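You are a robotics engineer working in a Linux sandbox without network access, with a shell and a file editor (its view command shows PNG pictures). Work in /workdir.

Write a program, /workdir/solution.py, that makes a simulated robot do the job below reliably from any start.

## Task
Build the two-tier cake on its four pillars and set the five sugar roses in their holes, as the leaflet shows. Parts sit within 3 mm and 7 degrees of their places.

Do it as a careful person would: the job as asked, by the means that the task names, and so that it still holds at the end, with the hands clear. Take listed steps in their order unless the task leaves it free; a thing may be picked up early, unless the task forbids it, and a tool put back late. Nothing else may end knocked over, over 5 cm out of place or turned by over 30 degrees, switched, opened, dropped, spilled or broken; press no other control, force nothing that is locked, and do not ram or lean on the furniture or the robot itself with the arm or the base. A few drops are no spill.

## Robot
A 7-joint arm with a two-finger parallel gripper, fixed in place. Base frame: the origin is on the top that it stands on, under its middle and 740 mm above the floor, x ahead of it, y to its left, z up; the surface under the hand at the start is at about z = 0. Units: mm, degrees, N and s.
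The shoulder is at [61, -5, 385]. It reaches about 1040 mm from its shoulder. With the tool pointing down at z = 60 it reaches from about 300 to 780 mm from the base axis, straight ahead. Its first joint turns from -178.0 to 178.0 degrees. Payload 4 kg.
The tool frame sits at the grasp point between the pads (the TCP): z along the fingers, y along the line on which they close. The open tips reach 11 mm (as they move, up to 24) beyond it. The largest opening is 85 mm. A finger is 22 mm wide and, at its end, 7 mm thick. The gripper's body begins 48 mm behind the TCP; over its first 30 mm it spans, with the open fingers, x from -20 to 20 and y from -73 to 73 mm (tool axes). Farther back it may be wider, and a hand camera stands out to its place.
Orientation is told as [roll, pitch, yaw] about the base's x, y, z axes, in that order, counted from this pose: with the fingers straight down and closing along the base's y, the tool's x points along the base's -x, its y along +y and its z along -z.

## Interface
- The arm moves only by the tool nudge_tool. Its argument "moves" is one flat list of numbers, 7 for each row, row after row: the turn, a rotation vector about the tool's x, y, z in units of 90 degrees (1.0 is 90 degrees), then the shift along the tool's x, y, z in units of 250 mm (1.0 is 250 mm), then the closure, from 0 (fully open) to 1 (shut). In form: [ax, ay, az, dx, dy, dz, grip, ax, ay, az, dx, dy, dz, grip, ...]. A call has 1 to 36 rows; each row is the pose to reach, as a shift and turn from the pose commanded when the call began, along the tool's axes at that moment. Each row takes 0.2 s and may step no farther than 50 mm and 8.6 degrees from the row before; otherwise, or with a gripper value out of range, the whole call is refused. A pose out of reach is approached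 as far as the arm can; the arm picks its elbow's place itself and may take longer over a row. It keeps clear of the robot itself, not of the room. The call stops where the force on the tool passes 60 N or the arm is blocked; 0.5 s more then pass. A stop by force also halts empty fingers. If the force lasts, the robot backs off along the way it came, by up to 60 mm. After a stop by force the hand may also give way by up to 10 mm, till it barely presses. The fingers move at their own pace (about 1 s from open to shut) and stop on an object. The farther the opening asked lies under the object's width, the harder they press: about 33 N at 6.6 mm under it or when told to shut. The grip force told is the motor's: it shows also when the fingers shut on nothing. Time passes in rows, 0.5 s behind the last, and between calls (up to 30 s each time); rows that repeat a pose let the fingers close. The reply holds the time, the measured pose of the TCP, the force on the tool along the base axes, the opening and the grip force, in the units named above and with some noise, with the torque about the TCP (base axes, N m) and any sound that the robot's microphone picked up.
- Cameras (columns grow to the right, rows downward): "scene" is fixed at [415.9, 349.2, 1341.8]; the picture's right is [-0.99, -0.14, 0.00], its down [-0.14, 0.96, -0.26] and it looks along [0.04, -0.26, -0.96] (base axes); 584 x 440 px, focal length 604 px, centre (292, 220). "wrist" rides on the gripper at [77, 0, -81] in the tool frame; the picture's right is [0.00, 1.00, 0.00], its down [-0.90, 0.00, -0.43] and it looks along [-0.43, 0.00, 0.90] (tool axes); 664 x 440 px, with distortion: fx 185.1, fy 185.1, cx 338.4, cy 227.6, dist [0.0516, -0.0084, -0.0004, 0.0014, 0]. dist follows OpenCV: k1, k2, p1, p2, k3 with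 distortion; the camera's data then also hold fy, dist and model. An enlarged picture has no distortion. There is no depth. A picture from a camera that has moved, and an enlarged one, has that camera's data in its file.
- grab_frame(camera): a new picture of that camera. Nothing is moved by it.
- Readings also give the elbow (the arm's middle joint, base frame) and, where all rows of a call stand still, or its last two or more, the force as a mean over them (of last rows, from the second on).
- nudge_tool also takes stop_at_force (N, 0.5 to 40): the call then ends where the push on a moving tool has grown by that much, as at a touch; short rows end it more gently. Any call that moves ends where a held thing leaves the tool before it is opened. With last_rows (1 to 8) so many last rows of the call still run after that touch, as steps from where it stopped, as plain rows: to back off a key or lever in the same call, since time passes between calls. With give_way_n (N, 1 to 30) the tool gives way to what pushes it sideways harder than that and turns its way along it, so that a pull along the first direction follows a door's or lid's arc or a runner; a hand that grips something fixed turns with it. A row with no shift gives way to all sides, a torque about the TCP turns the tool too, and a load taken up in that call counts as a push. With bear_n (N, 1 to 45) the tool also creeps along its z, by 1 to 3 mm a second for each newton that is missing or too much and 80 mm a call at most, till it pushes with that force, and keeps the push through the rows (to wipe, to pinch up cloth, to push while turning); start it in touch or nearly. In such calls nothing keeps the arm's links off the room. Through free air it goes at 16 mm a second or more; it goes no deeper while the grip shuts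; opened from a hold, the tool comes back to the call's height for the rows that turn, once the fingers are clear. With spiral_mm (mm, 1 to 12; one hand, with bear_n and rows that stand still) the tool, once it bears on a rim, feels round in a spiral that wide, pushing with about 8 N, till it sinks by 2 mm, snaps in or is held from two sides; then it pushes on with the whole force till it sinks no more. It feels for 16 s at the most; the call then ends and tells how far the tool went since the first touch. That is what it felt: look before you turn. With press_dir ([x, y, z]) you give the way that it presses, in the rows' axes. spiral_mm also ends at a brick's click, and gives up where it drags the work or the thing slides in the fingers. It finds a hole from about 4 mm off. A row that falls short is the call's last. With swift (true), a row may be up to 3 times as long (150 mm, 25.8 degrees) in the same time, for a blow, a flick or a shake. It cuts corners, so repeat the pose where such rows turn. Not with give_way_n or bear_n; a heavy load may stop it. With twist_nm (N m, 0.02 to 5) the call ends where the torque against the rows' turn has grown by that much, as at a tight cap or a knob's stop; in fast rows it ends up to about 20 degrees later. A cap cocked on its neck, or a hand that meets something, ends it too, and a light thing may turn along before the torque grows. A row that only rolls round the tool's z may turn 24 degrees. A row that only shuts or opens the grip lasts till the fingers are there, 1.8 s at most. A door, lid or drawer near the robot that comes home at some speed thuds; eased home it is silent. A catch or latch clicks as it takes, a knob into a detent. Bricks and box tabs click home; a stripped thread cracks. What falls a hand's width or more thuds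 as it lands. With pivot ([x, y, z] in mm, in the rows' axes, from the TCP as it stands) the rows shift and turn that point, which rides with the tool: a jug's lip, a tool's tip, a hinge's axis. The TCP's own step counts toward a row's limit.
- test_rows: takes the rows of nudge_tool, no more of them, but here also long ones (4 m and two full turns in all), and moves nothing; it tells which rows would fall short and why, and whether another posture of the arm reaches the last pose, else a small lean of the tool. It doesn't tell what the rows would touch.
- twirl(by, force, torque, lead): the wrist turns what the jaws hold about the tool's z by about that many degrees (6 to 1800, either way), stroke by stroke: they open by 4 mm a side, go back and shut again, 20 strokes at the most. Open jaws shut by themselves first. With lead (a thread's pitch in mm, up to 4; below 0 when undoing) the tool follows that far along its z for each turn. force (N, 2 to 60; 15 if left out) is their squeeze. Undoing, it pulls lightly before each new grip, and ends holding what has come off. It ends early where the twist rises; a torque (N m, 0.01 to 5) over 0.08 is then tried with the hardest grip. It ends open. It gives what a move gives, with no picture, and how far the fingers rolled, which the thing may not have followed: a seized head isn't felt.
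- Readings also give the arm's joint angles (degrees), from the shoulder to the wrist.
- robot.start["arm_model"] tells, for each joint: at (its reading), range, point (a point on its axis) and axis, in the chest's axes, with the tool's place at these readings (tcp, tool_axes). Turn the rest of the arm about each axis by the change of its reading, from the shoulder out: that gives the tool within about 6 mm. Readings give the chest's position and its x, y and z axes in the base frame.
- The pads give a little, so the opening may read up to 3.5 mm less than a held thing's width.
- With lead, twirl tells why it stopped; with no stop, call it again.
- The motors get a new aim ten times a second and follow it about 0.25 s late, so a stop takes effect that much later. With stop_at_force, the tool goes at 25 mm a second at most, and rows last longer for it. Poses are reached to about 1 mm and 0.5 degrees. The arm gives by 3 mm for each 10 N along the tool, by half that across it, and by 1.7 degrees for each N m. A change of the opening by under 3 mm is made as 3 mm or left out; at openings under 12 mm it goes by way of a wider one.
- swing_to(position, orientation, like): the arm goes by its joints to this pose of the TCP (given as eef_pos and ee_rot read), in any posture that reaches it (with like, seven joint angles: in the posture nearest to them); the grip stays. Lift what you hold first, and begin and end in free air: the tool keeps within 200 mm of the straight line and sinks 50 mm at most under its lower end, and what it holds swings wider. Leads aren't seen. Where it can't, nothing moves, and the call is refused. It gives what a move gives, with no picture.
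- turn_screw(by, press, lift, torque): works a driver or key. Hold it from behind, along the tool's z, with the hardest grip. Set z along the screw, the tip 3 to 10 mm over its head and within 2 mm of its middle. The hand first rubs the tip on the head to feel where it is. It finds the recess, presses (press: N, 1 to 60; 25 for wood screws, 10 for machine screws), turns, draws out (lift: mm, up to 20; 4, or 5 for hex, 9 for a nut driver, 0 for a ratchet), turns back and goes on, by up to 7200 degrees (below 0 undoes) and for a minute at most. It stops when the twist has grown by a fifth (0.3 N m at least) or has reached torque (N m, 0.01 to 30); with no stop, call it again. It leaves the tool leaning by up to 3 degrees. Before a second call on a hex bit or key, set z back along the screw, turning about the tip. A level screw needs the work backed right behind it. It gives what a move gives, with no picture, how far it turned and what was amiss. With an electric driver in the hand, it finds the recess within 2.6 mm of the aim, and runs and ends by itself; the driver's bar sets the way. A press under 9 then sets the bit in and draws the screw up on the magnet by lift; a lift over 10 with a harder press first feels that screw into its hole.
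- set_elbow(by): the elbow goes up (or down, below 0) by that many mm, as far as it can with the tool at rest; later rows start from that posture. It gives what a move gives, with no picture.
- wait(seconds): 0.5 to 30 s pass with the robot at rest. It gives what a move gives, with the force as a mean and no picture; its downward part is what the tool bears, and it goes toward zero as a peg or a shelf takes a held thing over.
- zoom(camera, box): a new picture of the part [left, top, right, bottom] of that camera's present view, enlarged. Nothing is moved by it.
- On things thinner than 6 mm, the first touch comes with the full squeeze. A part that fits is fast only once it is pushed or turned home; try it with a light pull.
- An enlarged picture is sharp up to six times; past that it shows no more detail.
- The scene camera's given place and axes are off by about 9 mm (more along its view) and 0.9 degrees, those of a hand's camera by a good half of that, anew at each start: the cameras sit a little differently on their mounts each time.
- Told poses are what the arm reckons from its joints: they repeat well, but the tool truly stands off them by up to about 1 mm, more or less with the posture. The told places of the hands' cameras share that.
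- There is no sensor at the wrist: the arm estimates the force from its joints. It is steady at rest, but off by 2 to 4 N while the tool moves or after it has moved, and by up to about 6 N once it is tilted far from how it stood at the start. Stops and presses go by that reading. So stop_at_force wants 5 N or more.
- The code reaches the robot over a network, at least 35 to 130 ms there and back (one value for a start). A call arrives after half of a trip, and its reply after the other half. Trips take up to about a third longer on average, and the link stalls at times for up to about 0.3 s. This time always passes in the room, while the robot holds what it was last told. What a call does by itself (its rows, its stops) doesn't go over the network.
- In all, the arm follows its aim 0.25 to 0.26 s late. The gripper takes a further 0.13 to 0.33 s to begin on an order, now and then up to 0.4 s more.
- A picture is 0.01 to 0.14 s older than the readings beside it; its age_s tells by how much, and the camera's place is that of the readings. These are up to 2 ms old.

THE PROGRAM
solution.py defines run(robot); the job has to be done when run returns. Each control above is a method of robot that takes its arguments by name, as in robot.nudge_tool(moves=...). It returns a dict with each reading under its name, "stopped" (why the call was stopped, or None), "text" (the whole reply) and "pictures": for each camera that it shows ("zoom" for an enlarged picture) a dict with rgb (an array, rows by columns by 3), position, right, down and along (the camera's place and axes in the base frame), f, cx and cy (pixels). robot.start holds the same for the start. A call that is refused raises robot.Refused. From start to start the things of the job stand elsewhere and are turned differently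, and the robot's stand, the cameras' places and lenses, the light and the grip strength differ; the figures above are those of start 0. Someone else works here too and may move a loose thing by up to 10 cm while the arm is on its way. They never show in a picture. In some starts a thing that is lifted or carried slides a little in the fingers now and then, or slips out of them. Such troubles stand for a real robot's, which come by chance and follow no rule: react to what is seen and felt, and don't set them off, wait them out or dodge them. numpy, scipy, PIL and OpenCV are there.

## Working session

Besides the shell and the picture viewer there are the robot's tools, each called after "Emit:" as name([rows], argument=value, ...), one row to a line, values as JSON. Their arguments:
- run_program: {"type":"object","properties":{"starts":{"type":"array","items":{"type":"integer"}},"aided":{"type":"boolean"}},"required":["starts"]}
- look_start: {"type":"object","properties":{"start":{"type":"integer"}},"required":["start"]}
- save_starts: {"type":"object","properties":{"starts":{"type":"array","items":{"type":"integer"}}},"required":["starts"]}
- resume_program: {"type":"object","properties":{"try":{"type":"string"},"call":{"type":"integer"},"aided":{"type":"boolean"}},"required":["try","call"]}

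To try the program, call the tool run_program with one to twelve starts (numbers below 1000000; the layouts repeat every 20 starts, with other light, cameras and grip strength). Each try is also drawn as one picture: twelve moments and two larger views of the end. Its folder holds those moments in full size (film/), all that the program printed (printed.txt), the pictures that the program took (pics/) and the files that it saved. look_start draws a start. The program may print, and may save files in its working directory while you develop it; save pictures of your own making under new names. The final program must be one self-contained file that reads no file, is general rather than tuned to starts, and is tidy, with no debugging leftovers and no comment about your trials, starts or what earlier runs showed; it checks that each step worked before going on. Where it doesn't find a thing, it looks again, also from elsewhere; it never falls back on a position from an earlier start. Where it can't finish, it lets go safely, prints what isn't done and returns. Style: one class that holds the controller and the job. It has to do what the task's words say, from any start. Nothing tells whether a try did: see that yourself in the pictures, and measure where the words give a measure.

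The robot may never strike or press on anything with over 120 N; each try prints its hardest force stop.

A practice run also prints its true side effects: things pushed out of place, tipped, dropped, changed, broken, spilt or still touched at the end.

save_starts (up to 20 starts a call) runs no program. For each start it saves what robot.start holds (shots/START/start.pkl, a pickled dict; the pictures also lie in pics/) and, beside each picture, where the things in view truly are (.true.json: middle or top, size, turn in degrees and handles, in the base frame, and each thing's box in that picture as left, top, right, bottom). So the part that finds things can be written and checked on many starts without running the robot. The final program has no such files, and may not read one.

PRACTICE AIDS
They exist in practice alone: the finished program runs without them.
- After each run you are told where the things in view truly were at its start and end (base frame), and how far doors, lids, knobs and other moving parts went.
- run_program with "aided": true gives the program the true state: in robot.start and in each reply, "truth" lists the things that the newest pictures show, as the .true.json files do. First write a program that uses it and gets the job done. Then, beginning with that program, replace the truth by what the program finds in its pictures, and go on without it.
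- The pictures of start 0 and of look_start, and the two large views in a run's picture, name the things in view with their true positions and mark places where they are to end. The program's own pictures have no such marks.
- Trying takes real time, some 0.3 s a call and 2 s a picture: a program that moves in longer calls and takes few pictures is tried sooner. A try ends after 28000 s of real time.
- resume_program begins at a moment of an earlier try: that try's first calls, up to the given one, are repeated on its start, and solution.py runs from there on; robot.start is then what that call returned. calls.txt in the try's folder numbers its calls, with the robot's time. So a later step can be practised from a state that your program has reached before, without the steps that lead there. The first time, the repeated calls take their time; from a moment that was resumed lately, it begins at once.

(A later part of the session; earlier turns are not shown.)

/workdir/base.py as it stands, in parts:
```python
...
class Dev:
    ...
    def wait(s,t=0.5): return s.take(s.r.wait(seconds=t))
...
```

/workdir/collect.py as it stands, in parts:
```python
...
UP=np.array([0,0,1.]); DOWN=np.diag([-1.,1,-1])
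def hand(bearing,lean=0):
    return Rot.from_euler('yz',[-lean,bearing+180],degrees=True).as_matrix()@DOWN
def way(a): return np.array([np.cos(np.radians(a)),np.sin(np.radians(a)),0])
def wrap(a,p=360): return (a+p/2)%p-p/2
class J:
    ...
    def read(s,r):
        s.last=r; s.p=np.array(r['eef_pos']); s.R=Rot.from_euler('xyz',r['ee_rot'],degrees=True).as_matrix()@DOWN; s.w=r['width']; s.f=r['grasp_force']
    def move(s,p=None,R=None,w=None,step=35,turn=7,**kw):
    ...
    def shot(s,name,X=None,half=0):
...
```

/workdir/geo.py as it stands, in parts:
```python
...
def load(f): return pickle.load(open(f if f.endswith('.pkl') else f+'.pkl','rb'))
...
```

Emit:
resume_program(try="013_start0", call=248, aided=true)

```text
start 0: the program ran to its end; ended at 341 s after 14 calls; force stops 0; side effects: none; picture: runs/029_start0/film.png
truly, at the start (base frame, mm): large iced cake middle [422.0, 44.0, 50.0], turned 95.0 degrees; cake pillar middle [588.0, 82.0, 73.0], turned -179.0 degrees; cake pillar middle [590.0, 33.0, 73.0], turned -179.0 degrees; cake pillar middle [591.0, -19.0, 73.0], turned -179.0 degrees; cake pillar middle [591.0, -68.0, 73.0], turned -179.0 degrees; pink sugar rose middle [677.0, 149.0, 39.0], turned -179.0 degrees; pink sugar rose middle [680.0, -16.0, 39.0], turned -179.0 degrees; yellow sugar rose middle [678.0, 94.0, 39.0], turned -179.0 degrees; yellow sugar rose middle [681.0, -71.0, 39.0], turned -179.0 degrees; small iced cake middle [224.0, 30.0, 74.0], turned -179.0 degrees; red sugar rose middle [679.0, 39.0, 42.0], turned -179.0 degrees; tiered cake leaflet middle [499.0, -300.0, 133.0], turned 179.0 degrees; pillar holder middle [589.0, 7.0, 29.0], turned -179.0 degrees; wooden pastry board middle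 [429.0, 34.0, 6.0], turned -179.0 degrees; rose holder middle [679.0, 39.0, 25.0], turned -179.0 degrees
truly, at the end (base frame, mm): large iced cake middle [422.0, 44.0, 50.0], turned 95.0 degrees; cake pillar middle [394.0, 67.0, 92.0], turned 50.0 degrees; cake pillar middle [398.0, 16.0, 92.0], turned 140.0 degrees; cake pillar middle [445.0, 72.0, 92.0], turned 140.0 degrees; cake pillar middle [449.0, 21.0, 92.0], turned 50.0 degrees; pink sugar rose middle [360.0, 39.0, 88.0], turned 95.0 degrees; pink sugar rose middle [484.0, 49.0, 88.0], turned 95.0 degrees; yellow sugar rose middle [416.0, 105.0, 88.0], turned -175.0 degrees; yellow sugar rose middle [427.0, -17.0, 88.0], turned 5.0 degrees; small iced cake middle [224.0, 30.0, 74.0], turned -179.0 degrees; red sugar rose middle [679.0, 39.0, 42.0], turned -179.0 degrees; pillar holder middle [590.0, 7.0, 29.0], turned -179.0 degrees; wooden pastry board middle [429.0, 34.0, 6.0], turned -179.0 degrees; rose holder middle [679.0, 39.0, 25.0], turned -179.0 degrees; tiered cake leaflet middle [499.0, -300.0, 133.0], turned 179.0 degrees; beech riser middle [224.0, 30.0, 28.0], turned -179.0 degrees
3 (0, -2.2, 0)
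  STOP 323.7 stopped in row 7: the held thing left the tool; the commanded pose is now the measured one [224.8  29.7 141. ] [224.  30. 195.] 69.1 0.0 [0.4, -1.5, 1.5]
over 69.1 0.1 | [224.0, 30.0, 74.0] -179.0 0
low 69.1 0.1 | [224.0, 30.0, 74.0] -179.0 0
open 76.1 0.1 | [224.0, 30.0, 74.0] -179.0 0
up 85.2 0.1 | [224.0, 30.0, 74.0] -179.0 0
```

```bash
cd /workdir; cat > e9.py <<'E'
class X(J):
    def __init__(s,robot):
        s.r=robot; s.read(robot.wait(seconds=0.5)); s.aim=(s.p,s.R); s.errs=[]; s.grip=0; s.n=0; s.all=[]
        w=pickle.load(open('/workdir/shots/0/start.pkl','rb')); s.A=np.array([w['pictures']['wrist'][k] for k in('right','down','along')])@Rot.from_euler('xyz',w['ee_rot'],degrees=True).as_matrix()@DOWN
    def tr(s,tag):
        t=s.r.grab_frame(camera='wrist')['truth']; c=[x for x in t if 'small' in x['name']][0]
        print(tag,s.w,s.f,'|',c['centre'],c['yaw'],c['tilt'])
        return np.array(c['centre']),c['yaw']
    def ws(s,n):
        o=[(s.w,s.f)]
        for i in range(n): s.read(s.r.wait(seconds=0.5)); o.append((s.w,s.f))
        return o
    def run(s):
        for b in [46,35,25,12,0]:
            c,y=s.tr('at'); S=c*[1,1,0]; R=hand(b+wrap(y,90),22); s.move(S+UP*135,R); s.move(S+UP*82,R,step=4); s.move(w=69); print(b,s.ws(3)); s.shot('g%d'%b,s.p,75)
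            s.move(S+UP*94,R,step=6); print(s.ws(2)); s.tr('lift'); s.move(S+UP*83,R,step=6); s.move(w=85.2); s.move(S+UP*135,R,step=6)
def run(robot): X(robot).run()
E
(grep -v '^def run' collect.py; cat e9.py) > solution.py
```

```text
(no output)
```

Emit:
resume_program(try="013_start0", call=248, aided=true)

```text
start 0: the program ran to its end; ended at 407 s after 81 calls; force stops 0; side effects: none; picture: runs/030_start0/film.png
truly, at the start (base frame, mm): large iced cake middle [422.0, 44.0, 50.0], turned 95.0 degrees; cake pillar middle [588.0, 82.0, 73.0], turned -179.0 degrees; cake pillar middle [590.0, 33.0, 73.0], turned -179.0 degrees; cake pillar middle [591.0, -19.0, 73.0], turned -179.0 degrees; cake pillar middle [591.0, -68.0, 73.0], turned -179.0 degrees; pink sugar rose middle [677.0, 149.0, 39.0], turned -179.0 degrees; pink sugar rose middle [680.0, -16.0, 39.0], turned -179.0 degrees; yellow sugar rose middle [678.0, 94.0, 39.0], turned -179.0 degrees; yellow sugar rose middle [681.0, -71.0, 39.0], turned -179.0 degrees; small iced cake middle [224.0, 30.0, 74.0], turned -179.0 degrees; red sugar rose middle [679.0, 39.0, 42.0], turned -179.0 degrees; tiered cake leaflet middle [499.0, -300.0, 133.0], turned 179.0 degrees; pillar holder middle [589.0, 7.0, 29.0], turned -179.0 degrees; wooden pastry board middle [429.0, 34.0, 6.0], turned -179.0 degrees; rose holder middle [679.0, 39.0, 25.0], turned -179.0 degrees
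truly, at the end (base frame, mm): large iced cake middle [422.0, 44.0, 50.0], turned 95.0 degrees; cake pillar middle [394.0, 67.0, 92.0], turned 50.0 degrees; cake pillar middle [398.0, 16.0, 92.0], turned 140.0 degrees; cake pillar middle [445.0, 72.0, 92.0], turned 140.0 degrees; cake pillar middle [449.0, 21.0, 92.0], turned 50.0 degrees; pink sugar rose middle [360.0, 39.0, 88.0], turned 95.0 degrees; pink sugar rose middle [484.0, 49.0, 88.0], turned 95.0 degrees; yellow sugar rose middle [416.0, 105.0, 88.0], turned -175.0 degrees; yellow sugar rose middle [427.0, -17.0, 88.0], turned 5.0 degrees; small iced cake middle [221.0, 29.0, 74.0], turned -180.0 degrees; red sugar rose middle [679.0, 39.0, 42.0], turned -179.0 degrees; beech riser middle [224.0, 30.0, 28.0], turned -179.0 degrees; wooden pastry board middle [429.0, 34.0, 6.0], turned -179.0 degrees; pillar holder middle [590.0, 7.0, 29.0], turned -179.0 degrees; tiered cake leaflet middle [499.0, -300.0, 133.0], turned 179.0 degrees
at 84.7 0.1 | [224.0, 30.0, 74.0] -179.0 0
46 [(71.5, 8.7), (68.9, 2.0), (72.7, 11.7), (70.1, 4.7)]
[(70.1, 4.6), (70.1, 3.9), (70.1, 4.6)]
lift 70.1 4.6 | [223.0, 29.0, 85.0] -179.0 0
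at 85.2 0.1 | [223.0, 29.0, 74.0] -179.0 0
35 [(72.0, 8.0), (68.9, 9.1), (69.1, 1.6), (70.1, 3.8)]
[(69.6, 3.1), (69.6, 2.2), (69.6, 2.6)]
lift 69.6 2.6 | [223.0, 29.0, 86.0] -180.0 0
at 85.2 0.1 | [223.0, 29.0, 74.0] -180.0 0
25 [(70.1, 5.2), (70.1, 4.0), (70.1, 4.2), (70.1, 4.8)]
[(69.1, 2.7), (69.1, 2.9), (69.1, 2.6)]
lift 69.1 2.6 | [222.0, 29.0, 84.0] -180.0 0
at 85.2 0.0 | [222.0, 29.0, 74.0] 180.0 0
12 [(71.3, 5.9), (69.6, 5.1), (62.9, 11.0), (69.6, 2.2)]
  STOP 382.2 stopped in row 1: the held thing left the tool; the commanded pose is now the measured one [222.1  29.3  82.1] [222.  29.  94.] 69.6 2.5 [0.9, 0.6, 0.2]
[(69.6, 2.5), (69.6, 1.9), (69.6, 2.0)]
lift 69.6 2.0 | [221.0, 29.0, 74.0] -179.0 0
at 85.2 0.1 | [221.0, 29.0, 74.0] -179.0 0
0 [(69.6, 4.2), (69.1, 3.7), (69.1, 3.8), (69.1, 4.2)]
[(68.9, 2.3), (68.9, 2.3), (68.9, 2.2)]
lift 68.9 2.2 | [221.0, 28.0, 84.0] -179.0 0
```

```bash
cd /workdir; cat > e9.py <<'E'
class X(J):
    def __init__(s,robot):
        s.r=robot; s.read(robot.wait(seconds=0.5)); s.aim=(s.p,s.R); s.errs=[]; s.grip=0; s.n=0; s.all=[]
    def tr(s):
        t=s.r.grab_frame(camera='wrist')['truth']; c=[x for x in t if 'small' in x['name']][0]
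        return np.array(c['centre']),c['yaw'],c['tilt']
    def ws(s,n):
        o=[(s.w,s.f)]
        for i in range(n): s.read(s.r.wait(seconds=0.5)); o.append((s.w,s.f))
        return o
    def run(s):
        out=[]
        for w,n in [(69,0),(69,2),(67.5,0),(66,0)]:
          for b in [45,-45,30,15,0]:
            c,y,_=s.tr(); S=c*[1,1,0]; R=hand(b+wrap(y,90),22); s.move(S+UP*135,R); s.move(S+UP*82,R,step=4); s.move(w=w); o=s.ws(n)
            for k in range(3):
                if s.move(S+UP*107,R,step=8): break
            o+=s.ws(1); c,y,t=s.tr(); out.append('%s %s %s %s %s'%(w,b,o,(c-s.p).round(),t))
            s.move(S+UP*(s.p[2]-c[2]+74),R,step=6); s.move(w=85.2); s.move(S+UP*135,R,step=6)
        print('\n'.join(out))
def run(robot): X(robot).run()
E
(grep -v '^def run' collect.py; cat e9.py) > solution.py
```

```text
(no output)
```

Emit:
resume_program(try="013_start0", call=248, aided=true)

```text
start 0: the program ran to its end; ended at 617 s after 215 calls; force stops 0; side effects: tier upper broken; picture: runs/031_start0/film.png
truly, at the start (base frame, mm): large iced cake middle [422.0, 44.0, 50.0], turned 95.0 degrees; cake pillar middle [588.0, 82.0, 73.0], turned -179.0 degrees; cake pillar middle [590.0, 33.0, 73.0], turned -179.0 degrees; cake pillar middle [591.0, -19.0, 73.0], turned -179.0 degrees; cake pillar middle [591.0, -68.0, 73.0], turned -179.0 degrees; pink sugar rose middle [677.0, 149.0, 39.0], turned -179.0 degrees; pink sugar rose middle [680.0, -16.0, 39.0], turned -179.0 degrees; yellow sugar rose middle [678.0, 94.0, 39.0], turned -179.0 degrees; yellow sugar rose middle [681.0, -71.0, 39.0], turned -179.0 degrees; small iced cake middle [224.0, 30.0, 74.0], turned -179.0 degrees; red sugar rose middle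 [679.0, 39.0, 42.0], turned -179.0 degrees; tiered cake leaflet middle [499.0, -300.0, 133.0], turned 179.0 degrees; pillar holder middle [589.0, 7.0, 29.0], turned -179.0 degrees; wooden pastry board middle [429.0, 34.0, 6.0], turned -179.0 degrees; rose holder middle [679.0, 39.0, 25.0], turned -179.0 degrees
truly, at the end (base frame, mm): large iced cake middle [422.0, 44.0, 50.0], turned 95.0 degrees; cake pillar middle [394.0, 67.0, 92.0], turned 50.0 degrees; cake pillar middle [398.0, 16.0, 92.0], turned 140.0 degrees; cake pillar middle [445.0, 72.0, 92.0], turned 140.0 degrees; cake pillar middle [449.0, 21.0, 92.0], turned 50.0 degrees; pink sugar rose middle [360.0, 39.0, 88.0], turned 95.0 degrees; pink sugar rose middle [484.0, 49.0, 88.0], turned 95.0 degrees; yellow sugar rose middle [416.0, 105.0, 88.0], turned -175.0 degrees; yellow sugar rose middle [427.0, -17.0, 88.0], turned 5.0 degrees; small iced cake middle [211.0, 27.0, 74.0], turned -179.0 degrees; red sugar rose middle [679.0, 39.0, 42.0], turned -179.0 degrees; beech riser middle [222.0, 32.0, 28.0], turned -179.0 degrees; wooden pastry board middle [429.0, 34.0, 6.0], turned -179.0 degrees; pillar holder middle [590.0, 7.0, 29.0], turned -179.0 degrees; tiered cake leaflet middle [499.0, -300.0, 133.0], turned 179.0 degrees
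  STOP 339.2 stopped in row 4: the held thing left the tool; the commanded pose is now the measured one [222.7  29.1 107. ] [223.  29. 107.] 78.7 0.8 [2.0, -0.4, 0.2]
  STOP 354.8 stopped in row 4: the held thing left the tool; the commanded pose is now the measured one [223.1  27.9 108.2] [223.  28. 107.] 71.3 6.0 [0.7, -0.5, -1.3]
  STOP 381.7 stopped in row 4: the held thing left the tool; the commanded pose is now the measured one [221.   28.  107.5] [221.  28. 107.] 70.8 5.7 [1.5, -0.5, 3.6]
  STOP 414.8 stopped in row 1: the held thing left the tool; the commanded pose is now the measured one [217.9  28.4  83.3] [218.  28. 107.] 70.1 1.4 [0.7, -1.8, 0.0]
  STOP 556.3 stopped in row 1: the held thing left the tool; the commanded pose is now the measured one [214.9  27.5 108.7] [215.  27. 109.] 75.1 1.1 [-1.6, -0.5, 1.1]
69 45 [(71.5, 8.5), (70.1, 3.8), (70.1, 4.3)] [ -0.  -1. -10.] 0
69 -45 [(71.3, 8.0), (71.5, 9.6), (70.3, 5.6)] [  0.  -0. -34.] 0
69 30 [(72.0, 8.8), (70.1, 5.9), (70.1, 5.8)] [ -1.   0. -34.] 0
69 15 [(71.5, 9.2), (69.6, 3.8), (69.6, 4.1)] [-1. -1. -9.] 0
69 0 [(71.5, 7.4), (69.6, 4.5), (69.6, 4.2)] [ -2.   0. -34.] 0
69 45 [(72.0, 8.1), (70.3, 5.7), (70.3, 5.2), (69.6, 3.2), (69.6, 3.6)] [ -0.  -0. -10.] 0
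69 -45 [(71.5, 6.6), (69.1, 2.0), (66.5, 22.8), (64.3, 0.1), (70.8, 5.4)] [  0.  -0. -33.] 0
69 30 [(70.1, 5.3), (70.1, 4.9), (70.1, 5.3), (69.1, 3.7), (69.1, 3.8)] [ -0.   0. -10.] 0
69 15 [(71.3, 6.2), (70.1, 5.3), (70.1, 4.8), (69.1, 3.3), (69.1, 3.0)] [-1. -0. -9.] 0
69 0 [(69.6, 4.1), (69.6, 4.4), (69.6, 4.0), (69.1, 3.1), (69.1, 2.6)] [ 0. -0. -9.] 0
67.5 45 [(69.6, 8.1), (68.4, 4.7), (68.4, 4.3)] [ -0.   0. -10.] 0
67.5 -45 [(69.6, 7.0), (67.7, 2.9), (67.7, 2.7)] [  0.   0. -10.] 0
67.5 30 [(70.1, 9.3), (68.4, 4.1), (68.4, 4.0)] [ -1.  -0. -10.] 0
67.5 15 [(68.4, 5.3), (67.9, 4.0), (67.9, 4.1)] [-1.  0. -9.] 0
67.5 0 [(68.9, 3.6), (68.4, 2.9), (68.4, 3.4)] [ 0.  0. -8.] 0
66 45 [(69.6, 10.1), (61.9, 0.1), (62.4, 16.1)] [ -1.  -1. -35.] 0
66 -45 [(68.9, 9.5), (66.5, 4.2), (66.5, 4.3)] [-1.  1. -9.] 0
66 30 [(67.9, 6.0), (66.0, 2.8), (66.0, 2.6)] [  0.   0. -10.] 0
66 15 [(67.9, 6.1), (66.7, 1.9), (66.7, 2.4)] [-1. -0. -9.] 0
66 0 [(67.9, 5.2), (66.0, 2.6), (66.5, 3.2)] [ -0.   0. -10.] 0
```

```bash
cd /workdir; cat > e9.py <<'E'
import os
V=[92,97,88]
class X(J):
    def __init__(s,robot):
        s.r=robot; s.read(robot.wait(seconds=0.5)); s.aim=(s.p,s.R); s.errs=[]; s.grip=0; s.n=0; s.all=[]
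    def tr(s):
        t=s.r.grab_frame(camera='wrist')['truth']; c=[x for x in t if 'small' in x['name']][0]
        return np.array(c['centre']),c['yaw'],c['tilt']
    def ws(s,n):
        o=[(s.w,s.f)]
        for i in range(n): s.read(s.r.wait(seconds=0.5)); o.append((s.w,s.f))
        return o
    def run(s):
        out=[]; z=V[max(int(d[:3]) for d in os.listdir('/workdir/runs'))-32]; print(z)
        for w,n in [(69,0),(69,2)]:
          for b in [45,-45,30,0]:
            c,y,_=s.tr(); S=c*[1,1,0]; R=hand(b+wrap(y,90),22); s.move(S+UP*135,R); s.move(S+UP*z,R,step=4); s.move(w=w); o=s.ws(n)
            for k in range(3):
                if s.move(S+UP*(z+25),R,step=8): break
            o+=s.ws(1); c,y,t=s.tr(); out.append('%s %s %s %s %s'%(w,b,o,(c-s.p).round(),t))
            s.move(S+UP*(s.p[2]-c[2]+74),R,step=6); s.move(w=85.2); s.move(S+UP*135,R,step=6)
        print('\n'.join(out))
def run(robot): X(robot).run()
E
(grep -v '^def run' collect.py; cat e9.py) > solution.py
```

```text
(no output)
```

Emit:
resume_program(try="013_start0", call=248, aided=true)

```text
start 0: the program ran to its end; ended at 438 s after 91 calls; force stops 0; side effects: none; picture: runs/032_start0/film.png
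truly, at the start (base frame, mm): large iced cake middle [422.0, 44.0, 50.0], turned 95.0 degrees; cake pillar middle [588.0, 82.0, 73.0], turned -179.0 degrees; cake pillar middle [590.0, 33.0, 73.0], turned -179.0 degrees; cake pillar middle [591.0, -19.0, 73.0], turned -179.0 degrees; cake pillar middle [591.0, -68.0, 73.0], turned -179.0 degrees; pink sugar rose middle [677.0, 149.0, 39.0], turned -179.0 degrees; pink sugar rose middle [680.0, -16.0, 39.0], turned -179.0 degrees; yellow sugar rose middle [678.0, 94.0, 39.0], turned -179.0 degrees; yellow sugar rose middle [681.0, -71.0, 39.0], turned -179.0 degrees; small iced cake middle [224.0, 30.0, 74.0], turned -179.0 degrees; red sugar rose middle [679.0, 39.0, 42.0], turned -179.0 degrees; tiered cake leaflet middle [499.0, -300.0, 133.0], turned 179.0 degrees; pillar holder middle [589.0, 7.0, 29.0], turned -179.0 degrees; wooden pastry board middle [429.0, 34.0, 6.0], turned -179.0 degrees; rose holder middle [679.0, 39.0, 25.0], turned -179.0 degrees
truly, at the end (base frame, mm): large iced cake middle [422.0, 44.0, 50.0], turned 95.0 degrees; cake pillar middle [394.0, 67.0, 92.0], turned 50.0 degrees; cake pillar middle [398.0, 16.0, 92.0], turned 140.0 degrees; cake pillar middle [445.0, 72.0, 92.0], turned 140.0 degrees; cake pillar middle [449.0, 21.0, 92.0], turned 50.0 degrees; pink sugar rose middle [360.0, 39.0, 88.0], turned 95.0 degrees; pink sugar rose middle [484.0, 49.0, 88.0], turned 95.0 degrees; yellow sugar rose middle [416.0, 105.0, 88.0], turned -175.0 degrees; yellow sugar rose middle [427.0, -17.0, 88.0], turned 5.0 degrees; small iced cake middle [219.0, 27.0, 74.0], turned 178.0 degrees; red sugar rose middle [679.0, 39.0, 42.0], turned -179.0 degrees; beech riser middle [224.0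, 31.0, 28.0], turned -179.0 degrees; wooden pastry board middle [429.0, 34.0, 6.0], turned -179.0 degrees; pillar holder middle [590.0, 7.0, 29.0], turned -179.0 degrees; tiered cake leaflet middle [499.0, -300.0, 133.0], turned 179.0 degrees
92
  STOP 338.2 stopped in row 4: the held thing left the tool; the commanded pose is now the measured one [222.6  29.1 118.5] [223.  29. 117.] 71.5 7.3 [1.3, -1.8, 2.3]
  STOP 354.9 stopped in row 4: the held thing left the tool; the commanded pose is now the measured one [223.   28.9 118.1] [223.  29. 117.] 69.6 4.8 [0.9, -1.0, 0.1]
69 45 [(71.5, 8.2), (70.1, 3.8), (70.1, 4.1)] [ -1.  -1. -20.] 0
69 -45 [(71.5, 7.9), (70.3, 9.9), (68.4, 3.9)] [  1.  -1. -43.] 0
69 30 [(70.1, 5.5), (69.6, 3.8), (69.6, 3.5)] [ -1.   0. -44.] 0
69 0 [(67.9, 6.9), (69.6, 2.2), (69.6, 2.5)] [ -1.  -0. -17.] 0
69 45 [(71.5, 7.5), (69.6, 0.7), (71.5, 8.4), (69.6, 1.9), (69.6, 2.9)] [ -1.  -1. -19.] 0
69 -45 [(72.0, 7.2), (68.9, 8.6), (72.7, 11.3), (69.6, 2.9), (69.1, 3.2)] [ -0.   1. -19.] 0
69 30 [(71.3, 5.5), (69.6, 4.0), (69.6, 4.3), (69.1, 1.8), (69.1, 2.1)] [ -1.  -1. -19.] 0
69 0 [(70.8, 4.5), (70.3, 3.7), (70.3, 3.5), (70.1, 2.3), (70.1, 2.0)] [ -1.  -0. -19.] 0
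```

Emit:
resume_program(try="013_start0", call=248, aided=true)

```text
start 0: the program ran to its end; ended at 435 s after 91 calls; force stops 0; side effects: none; picture: runs/033_start0/film.png
truly, at the start (base frame, mm): large iced cake middle [422.0, 44.0, 50.0], turned 95.0 degrees; cake pillar middle [588.0, 82.0, 73.0], turned -179.0 degrees; cake pillar middle [590.0, 33.0, 73.0], turned -179.0 degrees; cake pillar middle [591.0, -19.0, 73.0], turned -179.0 degrees; cake pillar middle [591.0, -68.0, 73.0], turned -179.0 degrees; pink sugar rose middle [677.0, 149.0, 39.0], turned -179.0 degrees; pink sugar rose middle [680.0, -16.0, 39.0], turned -179.0 degrees; yellow sugar rose middle [678.0, 94.0, 39.0], turned -179.0 degrees; yellow sugar rose middle [681.0, -71.0, 39.0], turned -179.0 degrees; small iced cake middle [224.0, 30.0, 74.0], turned -179.0 degrees; red sugar rose middle [679.0, 39.0, 42.0], turned -179.0 degrees; tiered cake leaflet middle [499.0, -300.0, 133.0], turned 179.0 degrees; pillar holder middle [589.0, 7.0, 29.0], turned -179.0 degrees; wooden pastry board middle [429.0, 34.0, 6.0], turned -179.0 degrees; rose holder middle [679.0, 39.0, 25.0], turned -179.0 degrees
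truly, at the end (base frame, mm): large iced cake middle [422.0, 44.0, 50.0], turned 95.0 degrees; cake pillar middle [394.0, 67.0, 92.0], turned 50.0 degrees; cake pillar middle [398.0, 16.0, 92.0], turned 140.0 degrees; cake pillar middle [445.0, 72.0, 92.0], turned 140.0 degrees; cake pillar middle [449.0, 21.0, 92.0], turned 50.0 degrees; pink sugar rose middle [360.0, 39.0, 88.0], turned 95.0 degrees; pink sugar rose middle [484.0, 49.0, 88.0], turned 95.0 degrees; yellow sugar rose middle [416.0, 105.0, 88.0], turned -175.0 degrees; yellow sugar rose middle [427.0, -17.0, 88.0], turned 5.0 degrees; small iced cake middle [221.0, 31.0, 74.0], turned -178.0 degrees; red sugar rose middle [679.0, 39.0, 42.0], turned -179.0 degrees; beech riser middle [224.0, 30.0, 28.0], turned -179.0 degrees; wooden pastry board middle [429.0, 34.0, 6.0], turned -179.0 degrees; pillar holder middle [590.0, 7.0, 29.0], turned -179.0 degrees; tiered cake leaflet middle [499.0, -300.0, 133.0], turned 179.0 degrees
97
  STOP 351.5 stopped in row 4: the held thing left the tool; the commanded pose is now the measured one [223.5  30.4 117.7] [224.  31. 122.] 73.2 11.6 [-0.2, -1.5, -1.8]
  STOP 379.8 stopped in row 4: the held thing left the tool; the commanded pose is now the measured one [222.4  31.3 121.9] [223.  31. 122.] 79.2 0.0 [-0.6, -1.1, -0.1]
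69 45 [(71.3, 7.3), (70.1, 3.8), (70.1, 4.3)] [ -0.  -0. -25.] 0
69 -45 [(71.5, 8.1), (70.1, 4.0), (70.1, 4.3)] [ -0.  -0. -25.] 0
69 30 [(70.1, 11.2), (70.1, 4.4), (70.1, 4.4)] [ -1.  -1. -42.] 0
69 0 [(70.8, 5.8), (70.3, 3.9), (70.3, 4.4)] [  0.   1. -24.] 0
69 45 [(72.0, 8.5), (69.6, 4.0), (72.5, 13.9), (69.1, 0.3), (69.1, 0.2)] [ -1.  -0. -50.] 0
69 -45 [(72.0, 8.5), (68.9, 8.6), (71.5, 7.9), (69.6, 4.2), (69.6, 4.4)] [ -0.   1. -24.] 0
69 30 [(70.1, 5.1), (70.1, 4.7), (70.1, 4.6), (69.6, 3.2), (69.6, 3.6)] [ -1.  -1. -24.] 0
69 0 [(70.1, 5.4), (70.1, 4.8), (70.1, 5.5), (69.6, 3.9), (69.6, 3.6)] [ -1.   0. -25.] 0
```

```bash
cd /workdir; cat > e9.py <<'E'
class X(J):
    def __init__(s,robot):
        s.r=robot; s.read(robot.wait(seconds=0.5)); s.aim=(s.p,s.R); s.errs=[]; s.grip=0; s.n=0; s.all=[]
    def run(s):
        S=np.array([224.2,30,0]); R=hand(46,22); s.move(S+UP*135,R); s.move(S+UP*82,R,step=4); s.move(w=69); print(s.w,s.f,s.last['t'])
        ims=[s.r.grab_frame(camera='wrist')['pictures']['wrist']['rgb'] for i in range(70)]
        s.read(s.r.wait(seconds=0.5)); print(s.w,s.f,s.last['t'])
        np.save('burst.npy',np.array(ims))
def run(robot): X(robot).run()
E
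(grep -v '^def run' collect.py; cat e9.py) > solution.py
```

```text
(no output)
```

Emit:
resume_program(try="013_start0", call=248)

```text
start 0: the program ran to its end; ended at 330 s after 75 calls; force stops 0; side effects: tier upper is still touched; picture: runs/034_start0/film.png
truly, at the start (base frame, mm): large iced cake middle [422.0, 44.0, 50.0], turned 95.0 degrees; cake pillar middle [588.0, 82.0, 73.0], turned -179.0 degrees; cake pillar middle [590.0, 33.0, 73.0], turned -179.0 degrees; cake pillar middle [591.0, -19.0, 73.0], turned -179.0 degrees; cake pillar middle [591.0, -68.0, 73.0], turned -179.0 degrees; pink sugar rose middle [677.0, 149.0, 39.0], turned -179.0 degrees; pink sugar rose middle [680.0, -16.0, 39.0], turned -179.0 degrees; yellow sugar rose middle [678.0, 94.0, 39.0], turned -179.0 degrees; yellow sugar rose middle [681.0, -71.0, 39.0], turned -179.0 degrees; small iced cake middle [224.0, 30.0, 74.0], turned -179.0 degrees; red sugar rose middle [679.0, 39.0, 42.0], turned -179.0 degrees; tiered cake leaflet middle [499.0, -300.0, 133.0], turned 179.0 degrees; pillar holder middle [589.0, 7.0, 29.0], turned -179.0 degrees; wooden pastry board middle [429.0, 34.0, 6.0], turned -179.0 degrees; rose holder middle [679.0, 39.0, 25.0], turned -179.0 degrees
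truly, at the end (base frame, mm): large iced cake middle [422.0, 44.0, 50.0], turned 95.0 degrees; cake pillar middle [394.0, 67.0, 92.0], turned 50.0 degrees; cake pillar middle [398.0, 16.0, 92.0], turned 140.0 degrees; cake pillar middle [445.0, 72.0, 92.0], turned 140.0 degrees; cake pillar middle [449.0, 21.0, 92.0], turned 50.0 degrees; pink sugar rose middle [360.0, 39.0, 88.0], turned 95.0 degrees; pink sugar rose middle [484.0, 49.0, 88.0], turned 95.0 degrees; yellow sugar rose middle [416.0, 105.0, 88.0], turned -175.0 degrees; yellow sugar rose middle [427.0, -17.0, 88.0], turned 5.0 degrees; small iced cake middle [223.0, 29.0, 74.0], turned -179.0 degrees; red sugar rose middle [679.0, 39.0, 42.0], turned -179.0 degrees; beech riser middle [224.0, 30.0, 28.0], turned -179.0 degrees; wooden pastry board middle [429.0, 34.0, 6.0], turned -179.0 degrees; pillar holder middle [590.0, 7.0, 29.0], turned -179.0 degrees; tiered cake leaflet middle [499.0, -300.0, 133.0], turned 179.0 degrees
71.5 8.3 321.9
70.3 5.0 329.5
```

```bash
cd /workdir; python3 - <<'E'
import numpy as np,cv2,glob
f=sorted(glob.glob('runs/*/burst.npy'))[-1]; b=np.load(f)[...,::-1]
k1=cv2.resize(np.ascontiguousarray(b[:,290,200:480]),None,fx=2,fy=8,interpolation=cv2.INTER_NEAREST)
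k2=cv2.resize(np.ascontiguousarray(b[:,130:410,338]),None,fx=2,fy=8,interpolation=cv2.INTER_NEAREST)
a=cv2.resize(b[0,130:410,200:480],None,fx=2,fy=2)
cv2.imwrite('tmp/a.png',np.hstack([a,k1,k2]))
E
```

```text
(no output)
```

View /workdir/tmp/a.png

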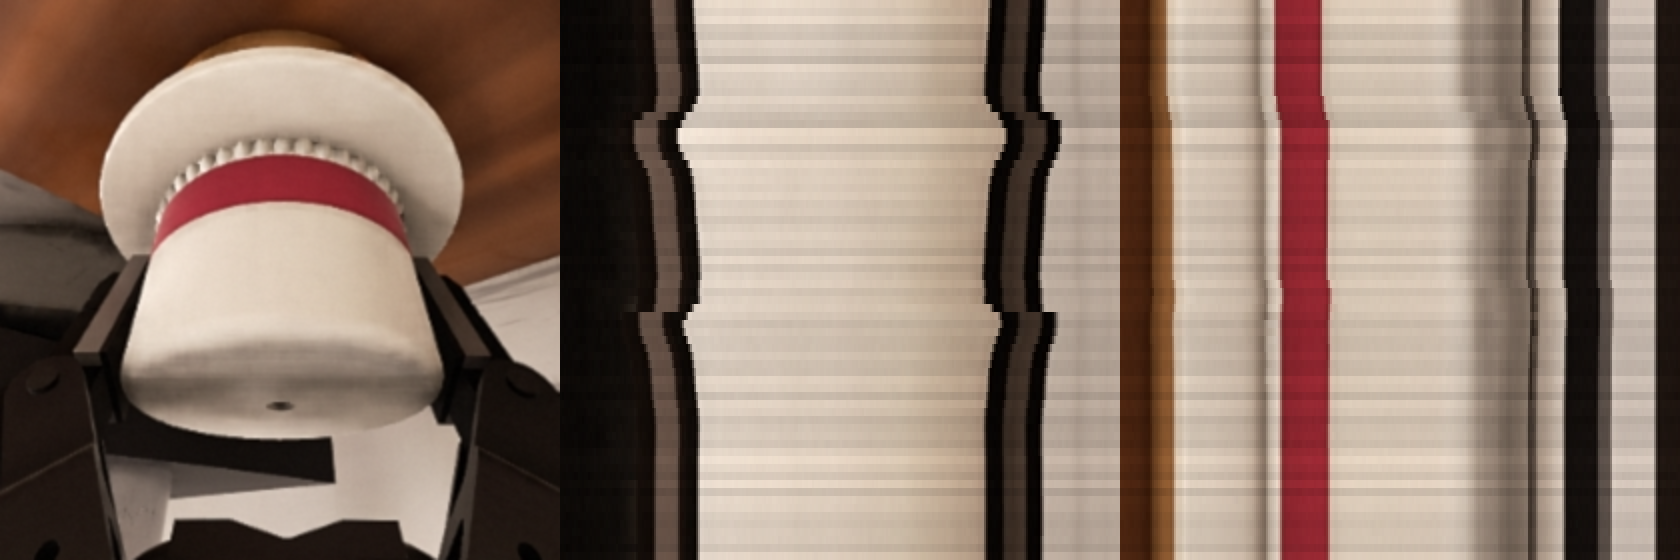

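```bash
cd /workdir; python3 - <<'E'
import numpy as np,cv2,glob
f=sorted(glob.glob('runs/*/burst.npy'))[-1]; b=np.load(f).astype(float)
def edge(v,lo,hi,sg):
    d=sg*np.gradient(v)[lo:hi]; d=np.maximum(d,0)**2; return (d*np.arange(lo,hi)).sum()/d.sum()
for i in range(0,52):
    g=b[i].min(2)
    pl=g[215:226].mean(0); fi=g[288:293].mean(0)
    print(i,'plate %.1f'%(edge(pl,415,450,-1)-edge(pl,230,265,1)),'cake %.1f'%(edge(fi,405,430,-1)-edge(fi,252,275,1)),'front %.1f'%edge(g[:,336:342].mean(1),145,165,1),end=' | ' if i%3<2 else '\n')
ims=[cv2.resize(b[i,240:360,225:455,::-1].astype(np.uint8),None,fx=2,fy=2,interpolation=cv2.INTER_CUBIC) for i in [12,13,14,15,16,17,35,36,37,38,39,40]]
cv2.imwrite('tmp/a.png',np.vstack([np.hstack(ims[k:k+3]) for k in range(0,12,3)]))
E
tail -n 75 runs/034_start0/calls.txt | awk 'NR%6==0' | tr '\n' ';'
```

```text
0 plate 181.3 cake 148.2 front 152.7 | 1 plate 180.4 cake 147.7 front 152.7 | 2 plate 180.1 cake 147.4 front 152.7
3 plate 179.6 cake 147.1 front 152.7 | 4 plate 178.5 cake 146.2 front 152.7 | 5 plate 178.1 cake 145.5 front 152.7
6 plate 177.3 cake 145.1 front 152.7 | 7 plate 176.7 cake 144.6 front 152.7 | 8 plate 175.5 cake 143.7 front 152.7
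9 plate 175.1 cake 143.1 front 152.7 | 10 plate 174.9 cake 142.9 front 152.8 | 11 plate 174.0 cake 142.5 front 152.8
12 plate 177.8 cake 144.9 front 153.4 | 13 plate 182.9 cake 149.0 front 153.5 | 14 plate 192.6 cake 156.6 front 154.4
15 plate 198.5 cake 160.5 front 155.1 | 16 plate 202.8 cake 164.2 front 155.1 | 17 plate 202.8 cake 164.3 front 155.1
18 plate 200.5 cake 162.0 front 155.2 | 19 plate 195.7 cake 158.3 front 155.2 | 20 plate 189.0 cake 153.3 front 155.3
21 plate 185.6 cake 150.5 front 155.4 | 22 plate 183.2 cake 148.7 front 155.5 | 23 plate 181.8 cake 147.7 front 155.5
24 plate 181.1 cake 146.9 front 155.6 | 25 plate 180.1 cake 146.4 front 155.6 | 26 plate 179.6 cake 145.9 front 155.6
27 plate 179.1 cake 145.4 front 155.5 | 28 plate 178.1 cake 144.5 front 155.5 | 29 plate 177.1 cake 143.8 front 155.5
30 plate 176.5 cake 143.4 front 155.5 | 31 plate 175.7 cake 142.8 front 155.5 | 32 plate 175.0 cake 142.3 front 155.4
33 plate 174.2 cake 141.6 front 155.4 | 34 plate 173.5 cake 141.3 front 155.5 | 35 plate 175.4 cake 142.4 front 156.1
36 plate 176.8 cake 143.2 front 156.4 | 37 plate 175.8 cake 142.3 front 156.4 | 38 plate 184.7 cake 149.6 front 156.1
39 plate 193.1 cake 156.5 front 155.8 | 40 plate 196.7 cake 159.3 front 155.5 | 41 plate 194.4 cake 157.4 front 155.6
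42 plate 190.5 cake 154.3 front 155.8 | 43 plate 187.1 cake 151.6 front 155.9 | 44 plate 184.5 cake 149.6 front 156.0
45 plate 183.1 cake 148.4 front 156.0 | 46 plate 181.6 cake 147.2 front 156.0 | 47 plate 180.9 cake 146.7 front 156.1
48 plate 180.3 cake 146.2 front 156.0 | 49 plate 179.4 cake 145.4 front 156.1 | 50 plate 178.1 cake 144.5 front 156.2
51 plate 176.8 cake 143.5 front 156.1 | 254 322.1 s grab_frame;260 322.7 s grab_frame;266 323.2 s grab_frame;272 323.7 s grab_frame;278 324.3 s grab_frame;284 324.8 s grab_frame;290 325.3 s grab_frame;296 325.9 s grab_frame;302 326.4 s grab_frame;308 327.0 s grab_frame;314 327.7 s grab_frame;320 328.2 s grab_frame;
```

View /workdir/tmp/a.png

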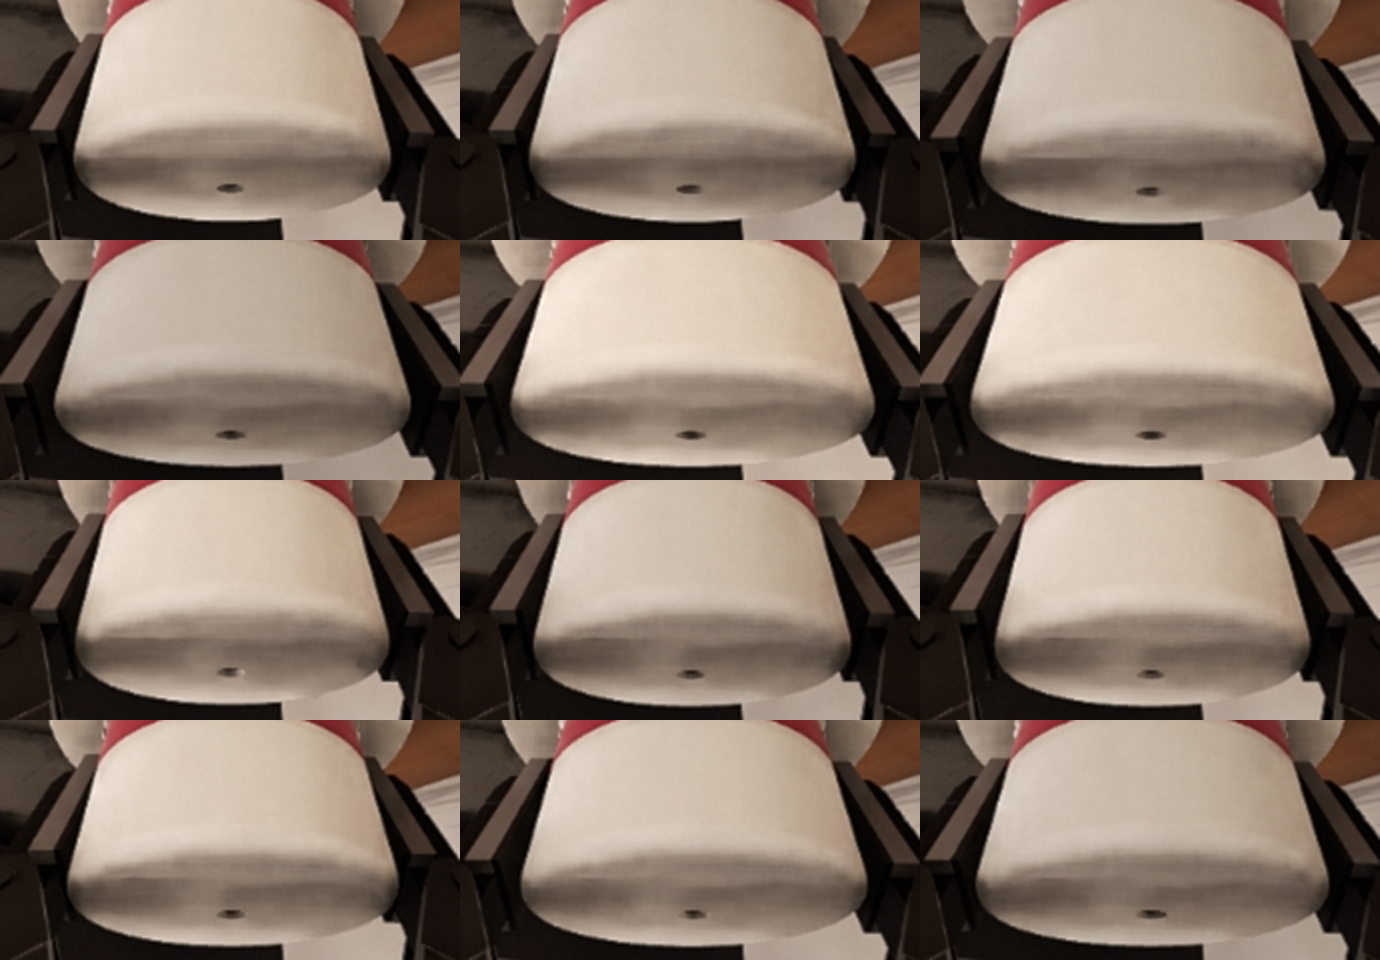

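```bash
cd /workdir; cat > e9.py <<'E'
import os
V=[70.5,72]
class X(J):
    def __init__(s,robot):
        s.r=robot; s.read(robot.wait(seconds=0.5)); s.aim=(s.p,s.R); s.errs=[]; s.grip=0; s.n=0; s.all=[]
    def tr(s):
        t=s.r.grab_frame(camera='wrist')['truth']; c=[x for x in t if 'small' in x['name']][0]
        return np.array(c['centre']),c['yaw'],c['tilt']
    def ws(s,n):
        o=[(s.w,s.f)]
        for i in range(n): s.read(s.r.wait(seconds=0.5)); o.append((s.w,s.f))
        return o
    def run(s):
        out=[]; z=86; w=V[max(int(d[:3]) for d in os.listdir('/workdir/runs'))-35]
        for b in [45,-45,30,0,45]:
            c,y,_=s.tr(); S=c*[1,1,0]; R=hand(b+wrap(y,90),22); s.move(S+UP*135,R); s.move(S+UP*z,R,step=4); s.move(w=w); o=s.ws(5)
            for k in range(3):
                if s.move(S+UP*(z+20),R,step=6): break
            s.move(S+UP*(z+20)+[0,50,0],R,step=12); s.move(S+UP*(z+20),R,step=12)
            o+=['|']+s.ws(3); c,y,t=s.tr(); out.append('%s %s %s %s %s'%(w,b,o,(c-s.p).round(),t))
            s.move(S+UP*(s.p[2]-c[2]+74),R,step=6); s.move(w=85.2); s.move(S+UP*135,R,step=6)
        print('\n'.join(out))
def run(robot): X(robot).run()
E
(grep -v '^def run' collect.py; cat e9.py) > solution.py
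```

```text
(no output)
```

Emit:
resume_program(try="013_start0", call=248, aided=true)

```text
start 0: the program ran to its end; ended at 443 s after 97 calls; force stops 0; side effects: none; picture: runs/035_start0/film.png
truly, at the start (base frame, mm): large iced cake middle [422.0, 44.0, 50.0], turned 95.0 degrees; cake pillar middle [588.0, 82.0, 73.0], turned -179.0 degrees; cake pillar middle [590.0, 33.0, 73.0], turned -179.0 degrees; cake pillar middle [591.0, -19.0, 73.0], turned -179.0 degrees; cake pillar middle [591.0, -68.0, 73.0], turned -179.0 degrees; pink sugar rose middle [677.0, 149.0, 39.0], turned -179.0 degrees; pink sugar rose middle [680.0, -16.0, 39.0], turned -179.0 degrees; yellow sugar rose middle [678.0, 94.0, 39.0], turned -179.0 degrees; yellow sugar rose middle [681.0, -71.0, 39.0], turned -179.0 degrees; small iced cake middle [224.0, 30.0, 74.0], turned -179.0 degrees; red sugar rose middle [679.0, 39.0, 42.0], turned -179.0 degrees; tiered cake leaflet middle [499.0, -300.0, 133.0], turned 179.0 degrees; pillar holder middle [589.0, 7.0, 29.0], turned -179.0 degrees; wooden pastry board middle [429.0, 34.0, 6.0], turned -179.0 degrees; rose holder middle [679.0, 39.0, 25.0], turned -179.0 degrees
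truly, at the end (base frame, mm): large iced cake middle [422.0, 44.0, 50.0], turned 95.0 degrees; cake pillar middle [394.0, 67.0, 92.0], turned 50.0 degrees; cake pillar middle [398.0, 16.0, 92.0], turned 140.0 degrees; cake pillar middle [445.0, 72.0, 92.0], turned 140.0 degrees; cake pillar middle [449.0, 21.0, 92.0], turned 50.0 degrees; pink sugar rose middle [360.0, 39.0, 88.0], turned 95.0 degrees; pink sugar rose middle [484.0, 49.0, 88.0], turned 95.0 degrees; yellow sugar rose middle [416.0, 105.0, 88.0], turned -175.0 degrees; yellow sugar rose middle [427.0, -17.0, 88.0], turned 5.0 degrees; small iced cake middle [219.0, 27.0, 74.0], turned -177.0 degrees; red sugar rose middle [679.0, 39.0, 42.0], turned -179.0 degrees; beech riser middle [224.0, 30.0, 28.0], turned -179.0 degrees; wooden pastry board middle [429.0, 34.0, 6.0], turned -179.0 degrees; pillar holder middle [590.0, 7.0, 29.0], turned -179.0 degrees; tiered cake leaflet middle [499.0, -300.0, 133.0], turned 179.0 degrees
  STOP 383.3 stopped in row 4: the held thing left the tool; the commanded pose is now the measured one [223.   29.9 106.4] [223.  30. 106.] 72.0 4.8 [0.3, 0.2, 3.0]
70.5 45 [(71.3, 3.6), (71.5, 3.6), (71.5, 3.6), (71.5, 4.0), (71.5, 3.8), (71.5, 3.6), '|', (71.3, 3.5), (71.3, 3.5), (71.3, 2.9), (71.3, 2.6)] [  0.  -0. -13.] 0
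70.5 -45 [(71.5, 5.6), (71.5, 5.1), (71.5, 5.2), (71.5, 5.3), (71.5, 5.4), (71.5, 4.8), '|', (71.3, 3.5), (71.3, 2.7), (71.3, 3.2), (71.3, 2.8)] [ -1.   0. -13.] 0
70.5 30 [(71.5, 6.0), (71.3, 5.4), (71.3, 5.1), (71.3, 5.9), (71.3, 4.9), (71.5, 5.6), '|', (71.5, 2.9), (71.5, 2.4), (71.5, 2.9), (71.5, 3.0)] [ -4.  -2. -32.] 0
70.5 0 [(72.0, 4.9), (71.5, 3.4), (71.5, 3.7), (71.5, 4.1), (71.5, 4.5), (71.5, 3.8), '|', (71.3, 2.1), (71.3, 2.7), (71.3, 2.4), (71.3, 2.0)] [  0.  -0. -13.] 1
70.5 45 [(72.5, 6.9), (71.3, 4.3), (71.3, 3.5), (71.3, 3.4), (71.3, 3.9), (71.3, 4.3), '|', (70.8, 2.8), (70.8, 1.7), (70.8, 2.4), (70.8, 2.1)] [ -1.  -0. -13.] 0
```

Emit:
resume_program(try="013_start0", call=248, aided=true)

```text
start 0: the program ran to its end; ended at 444 s after 96 calls; force stops 0; side effects: none; picture: runs/036_start0/film.png
truly, at the start (base frame, mm): large iced cake middle [422.0, 44.0, 50.0], turned 95.0 degrees; cake pillar middle [588.0, 82.0, 73.0], turned -179.0 degrees; cake pillar middle [590.0, 33.0, 73.0], turned -179.0 degrees; cake pillar middle [591.0, -19.0, 73.0], turned -179.0 degrees; cake pillar middle [591.0, -68.0, 73.0], turned -179.0 degrees; pink sugar rose middle [677.0, 149.0, 39.0], turned -179.0 degrees; pink sugar rose middle [680.0, -16.0, 39.0], turned -179.0 degrees; yellow sugar rose middle [678.0, 94.0, 39.0], turned -179.0 degrees; yellow sugar rose middle [681.0, -71.0, 39.0], turned -179.0 degrees; small iced cake middle [224.0, 30.0, 74.0], turned -179.0 degrees; red sugar rose middle [679.0, 39.0, 42.0], turned -179.0 degrees; tiered cake leaflet middle [499.0, -300.0, 133.0], turned 179.0 degrees; pillar holder middle [589.0, 7.0, 29.0], turned -179.0 degrees; wooden pastry board middle [429.0,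 34.0, 6.0], turned -179.0 degrees; rose holder middle [679.0, 39.0, 25.0], turned -179.0 degrees
truly, at the end (base frame, mm): large iced cake middle [422.0, 44.0, 50.0], turned 95.0 degrees; cake pillar middle [394.0, 67.0, 92.0], turned 50.0 degrees; cake pillar middle [398.0, 16.0, 92.0], turned 140.0 degrees; cake pillar middle [445.0, 72.0, 92.0], turned 140.0 degrees; cake pillar middle [449.0, 21.0, 92.0], turned 50.0 degrees; pink sugar rose middle [360.0, 39.0, 88.0], turned 95.0 degrees; pink sugar rose middle [484.0, 49.0, 88.0], turned 95.0 degrees; yellow sugar rose middle [416.0, 105.0, 88.0], turned -175.0 degrees; yellow sugar rose middle [427.0, -17.0, 88.0], turned 5.0 degrees; small iced cake middle [223.0, 30.0, 74.0], turned 180.0 degrees; red sugar rose middle [679.0, 39.0, 42.0], turned -179.0 degrees; wooden pastry board middle [429.0, 34.0, 6.0], turned -179.0 degrees; pillar holder middle [590.0, 7.0, 29.0], turned -179.0 degrees; tiered cake leaflet middle [499.0, -300.0, 133.0], turned 179.0 degrees
  STOP 440.2 stopped in row 4: the held thing left the tool; the commanded pose is now the measured one [222.9  29.6  85.9] [223.  30.  86.] 72.7 3.6 [-0.8, -1.3, 0.4]
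72 45 [(72.7, 5.2), (72.7, 4.0), (72.7, 4.0), (72.7, 4.4), (72.7, 4.4), (72.7, 4.0), '|', (72.0, 3.3), (72.0, 2.2), (72.0, 2.4), (72.0, 2.4)] [ -0.   0. -13.] 0
72 -45 [(72.7, 4.9), (72.7, 4.4), (72.7, 4.6), (72.7, 4.6), (72.7, 4.5), (72.7, 3.7), '|', (72.5, 2.5), (72.0, 2.6), (72.0, 2.5), (72.0, 2.3)] [  0.   0. -13.] 0
72 30 [(72.7, 5.4), (72.7, 4.8), (72.7, 4.5), (72.7, 5.4), (72.7, 4.5), (72.7, 4.7), '|', (72.5, 2.6), (72.5, 2.5), (72.5, 2.5), (72.5, 2.4)] [ -1.  -0. -14.] 1
72 0 [(73.7, 4.5), (73.7, 3.3), (73.7, 3.7), (73.7, 3.9), (73.7, 4.0), (73.7, 3.3), '|', (72.7, 2.1), (72.7, 2.9), (72.7, 2.3), (72.7, 1.9)] [ -1.  -0. -13.] 0
72 45 [(72.0, 10.3), (74.9, 7.7), (72.7, 3.9), (72.7, 3.4), (72.7, 3.9), (72.7, 3.5), '|', (72.5, 3.0), (72.5, 2.5), (72.5, 2.8), (72.5, 2.8)] [ -1.  -0. -12.] 0
```

```bash
cd /workdir; cat > e8.py <<'E'
import os
V=[(0,1.5,0),(1.5,-1,2),(-1.5,1,-2),(0,-2.2,0),(2,2,0),(-2,-1,3)]
class X(J):
    def __init__(s,robot):
        s.r=robot; s.read(robot.wait(seconds=0.5)); s.aim=(s.p,s.R); s.errs=[]; s.grip=0
    def tr(s,tag):
        t=s.r.grab_frame(camera='wrist')['truth']; c=[x for x in t if 'small' in x['name']][0]
        print(tag,s.w,s.f,'|',c['centre'],c['yaw'],c['tilt'])
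        return np.array(c['centre'])
    def run(s):
        i=max(int(d[:3]) for d in os.listdir('/workdir/runs'))-37
        df,de,da=V[i]; print(i,V[i])
        S=np.array([224.2,30,0]); R=hand(46,22); s.move(S+UP*135,R); s.move(S+UP*86,R,step=4); s.move(w=70.5); s.r.wait(seconds=4)
        s.move(S+UP*92,R,step=2); s.r.wait(seconds=2); s.move(S+UP*200,R,step=10)
        R=hand(50+da,22); L=np.array([421.8,44,0])+df*way(50)+de*way(140)
        s.move(L+UP*200,R,step=15); c=s.tr('over'); off=s.p-c; off[:2]*=0.5
        s.move(L+UP*178+off,R,step=4); s.tr('low')
        s.move(w=77); s.tr('open')
        s.move(w=85.2)
        s.move(s.aim[0]+UP*50,step=4); s.tr('up')
def run(robot): X(robot).run()
E
(grep -v '^def run' collect.py; cat e8.py) > solution.py
```

```text
(no output)
```

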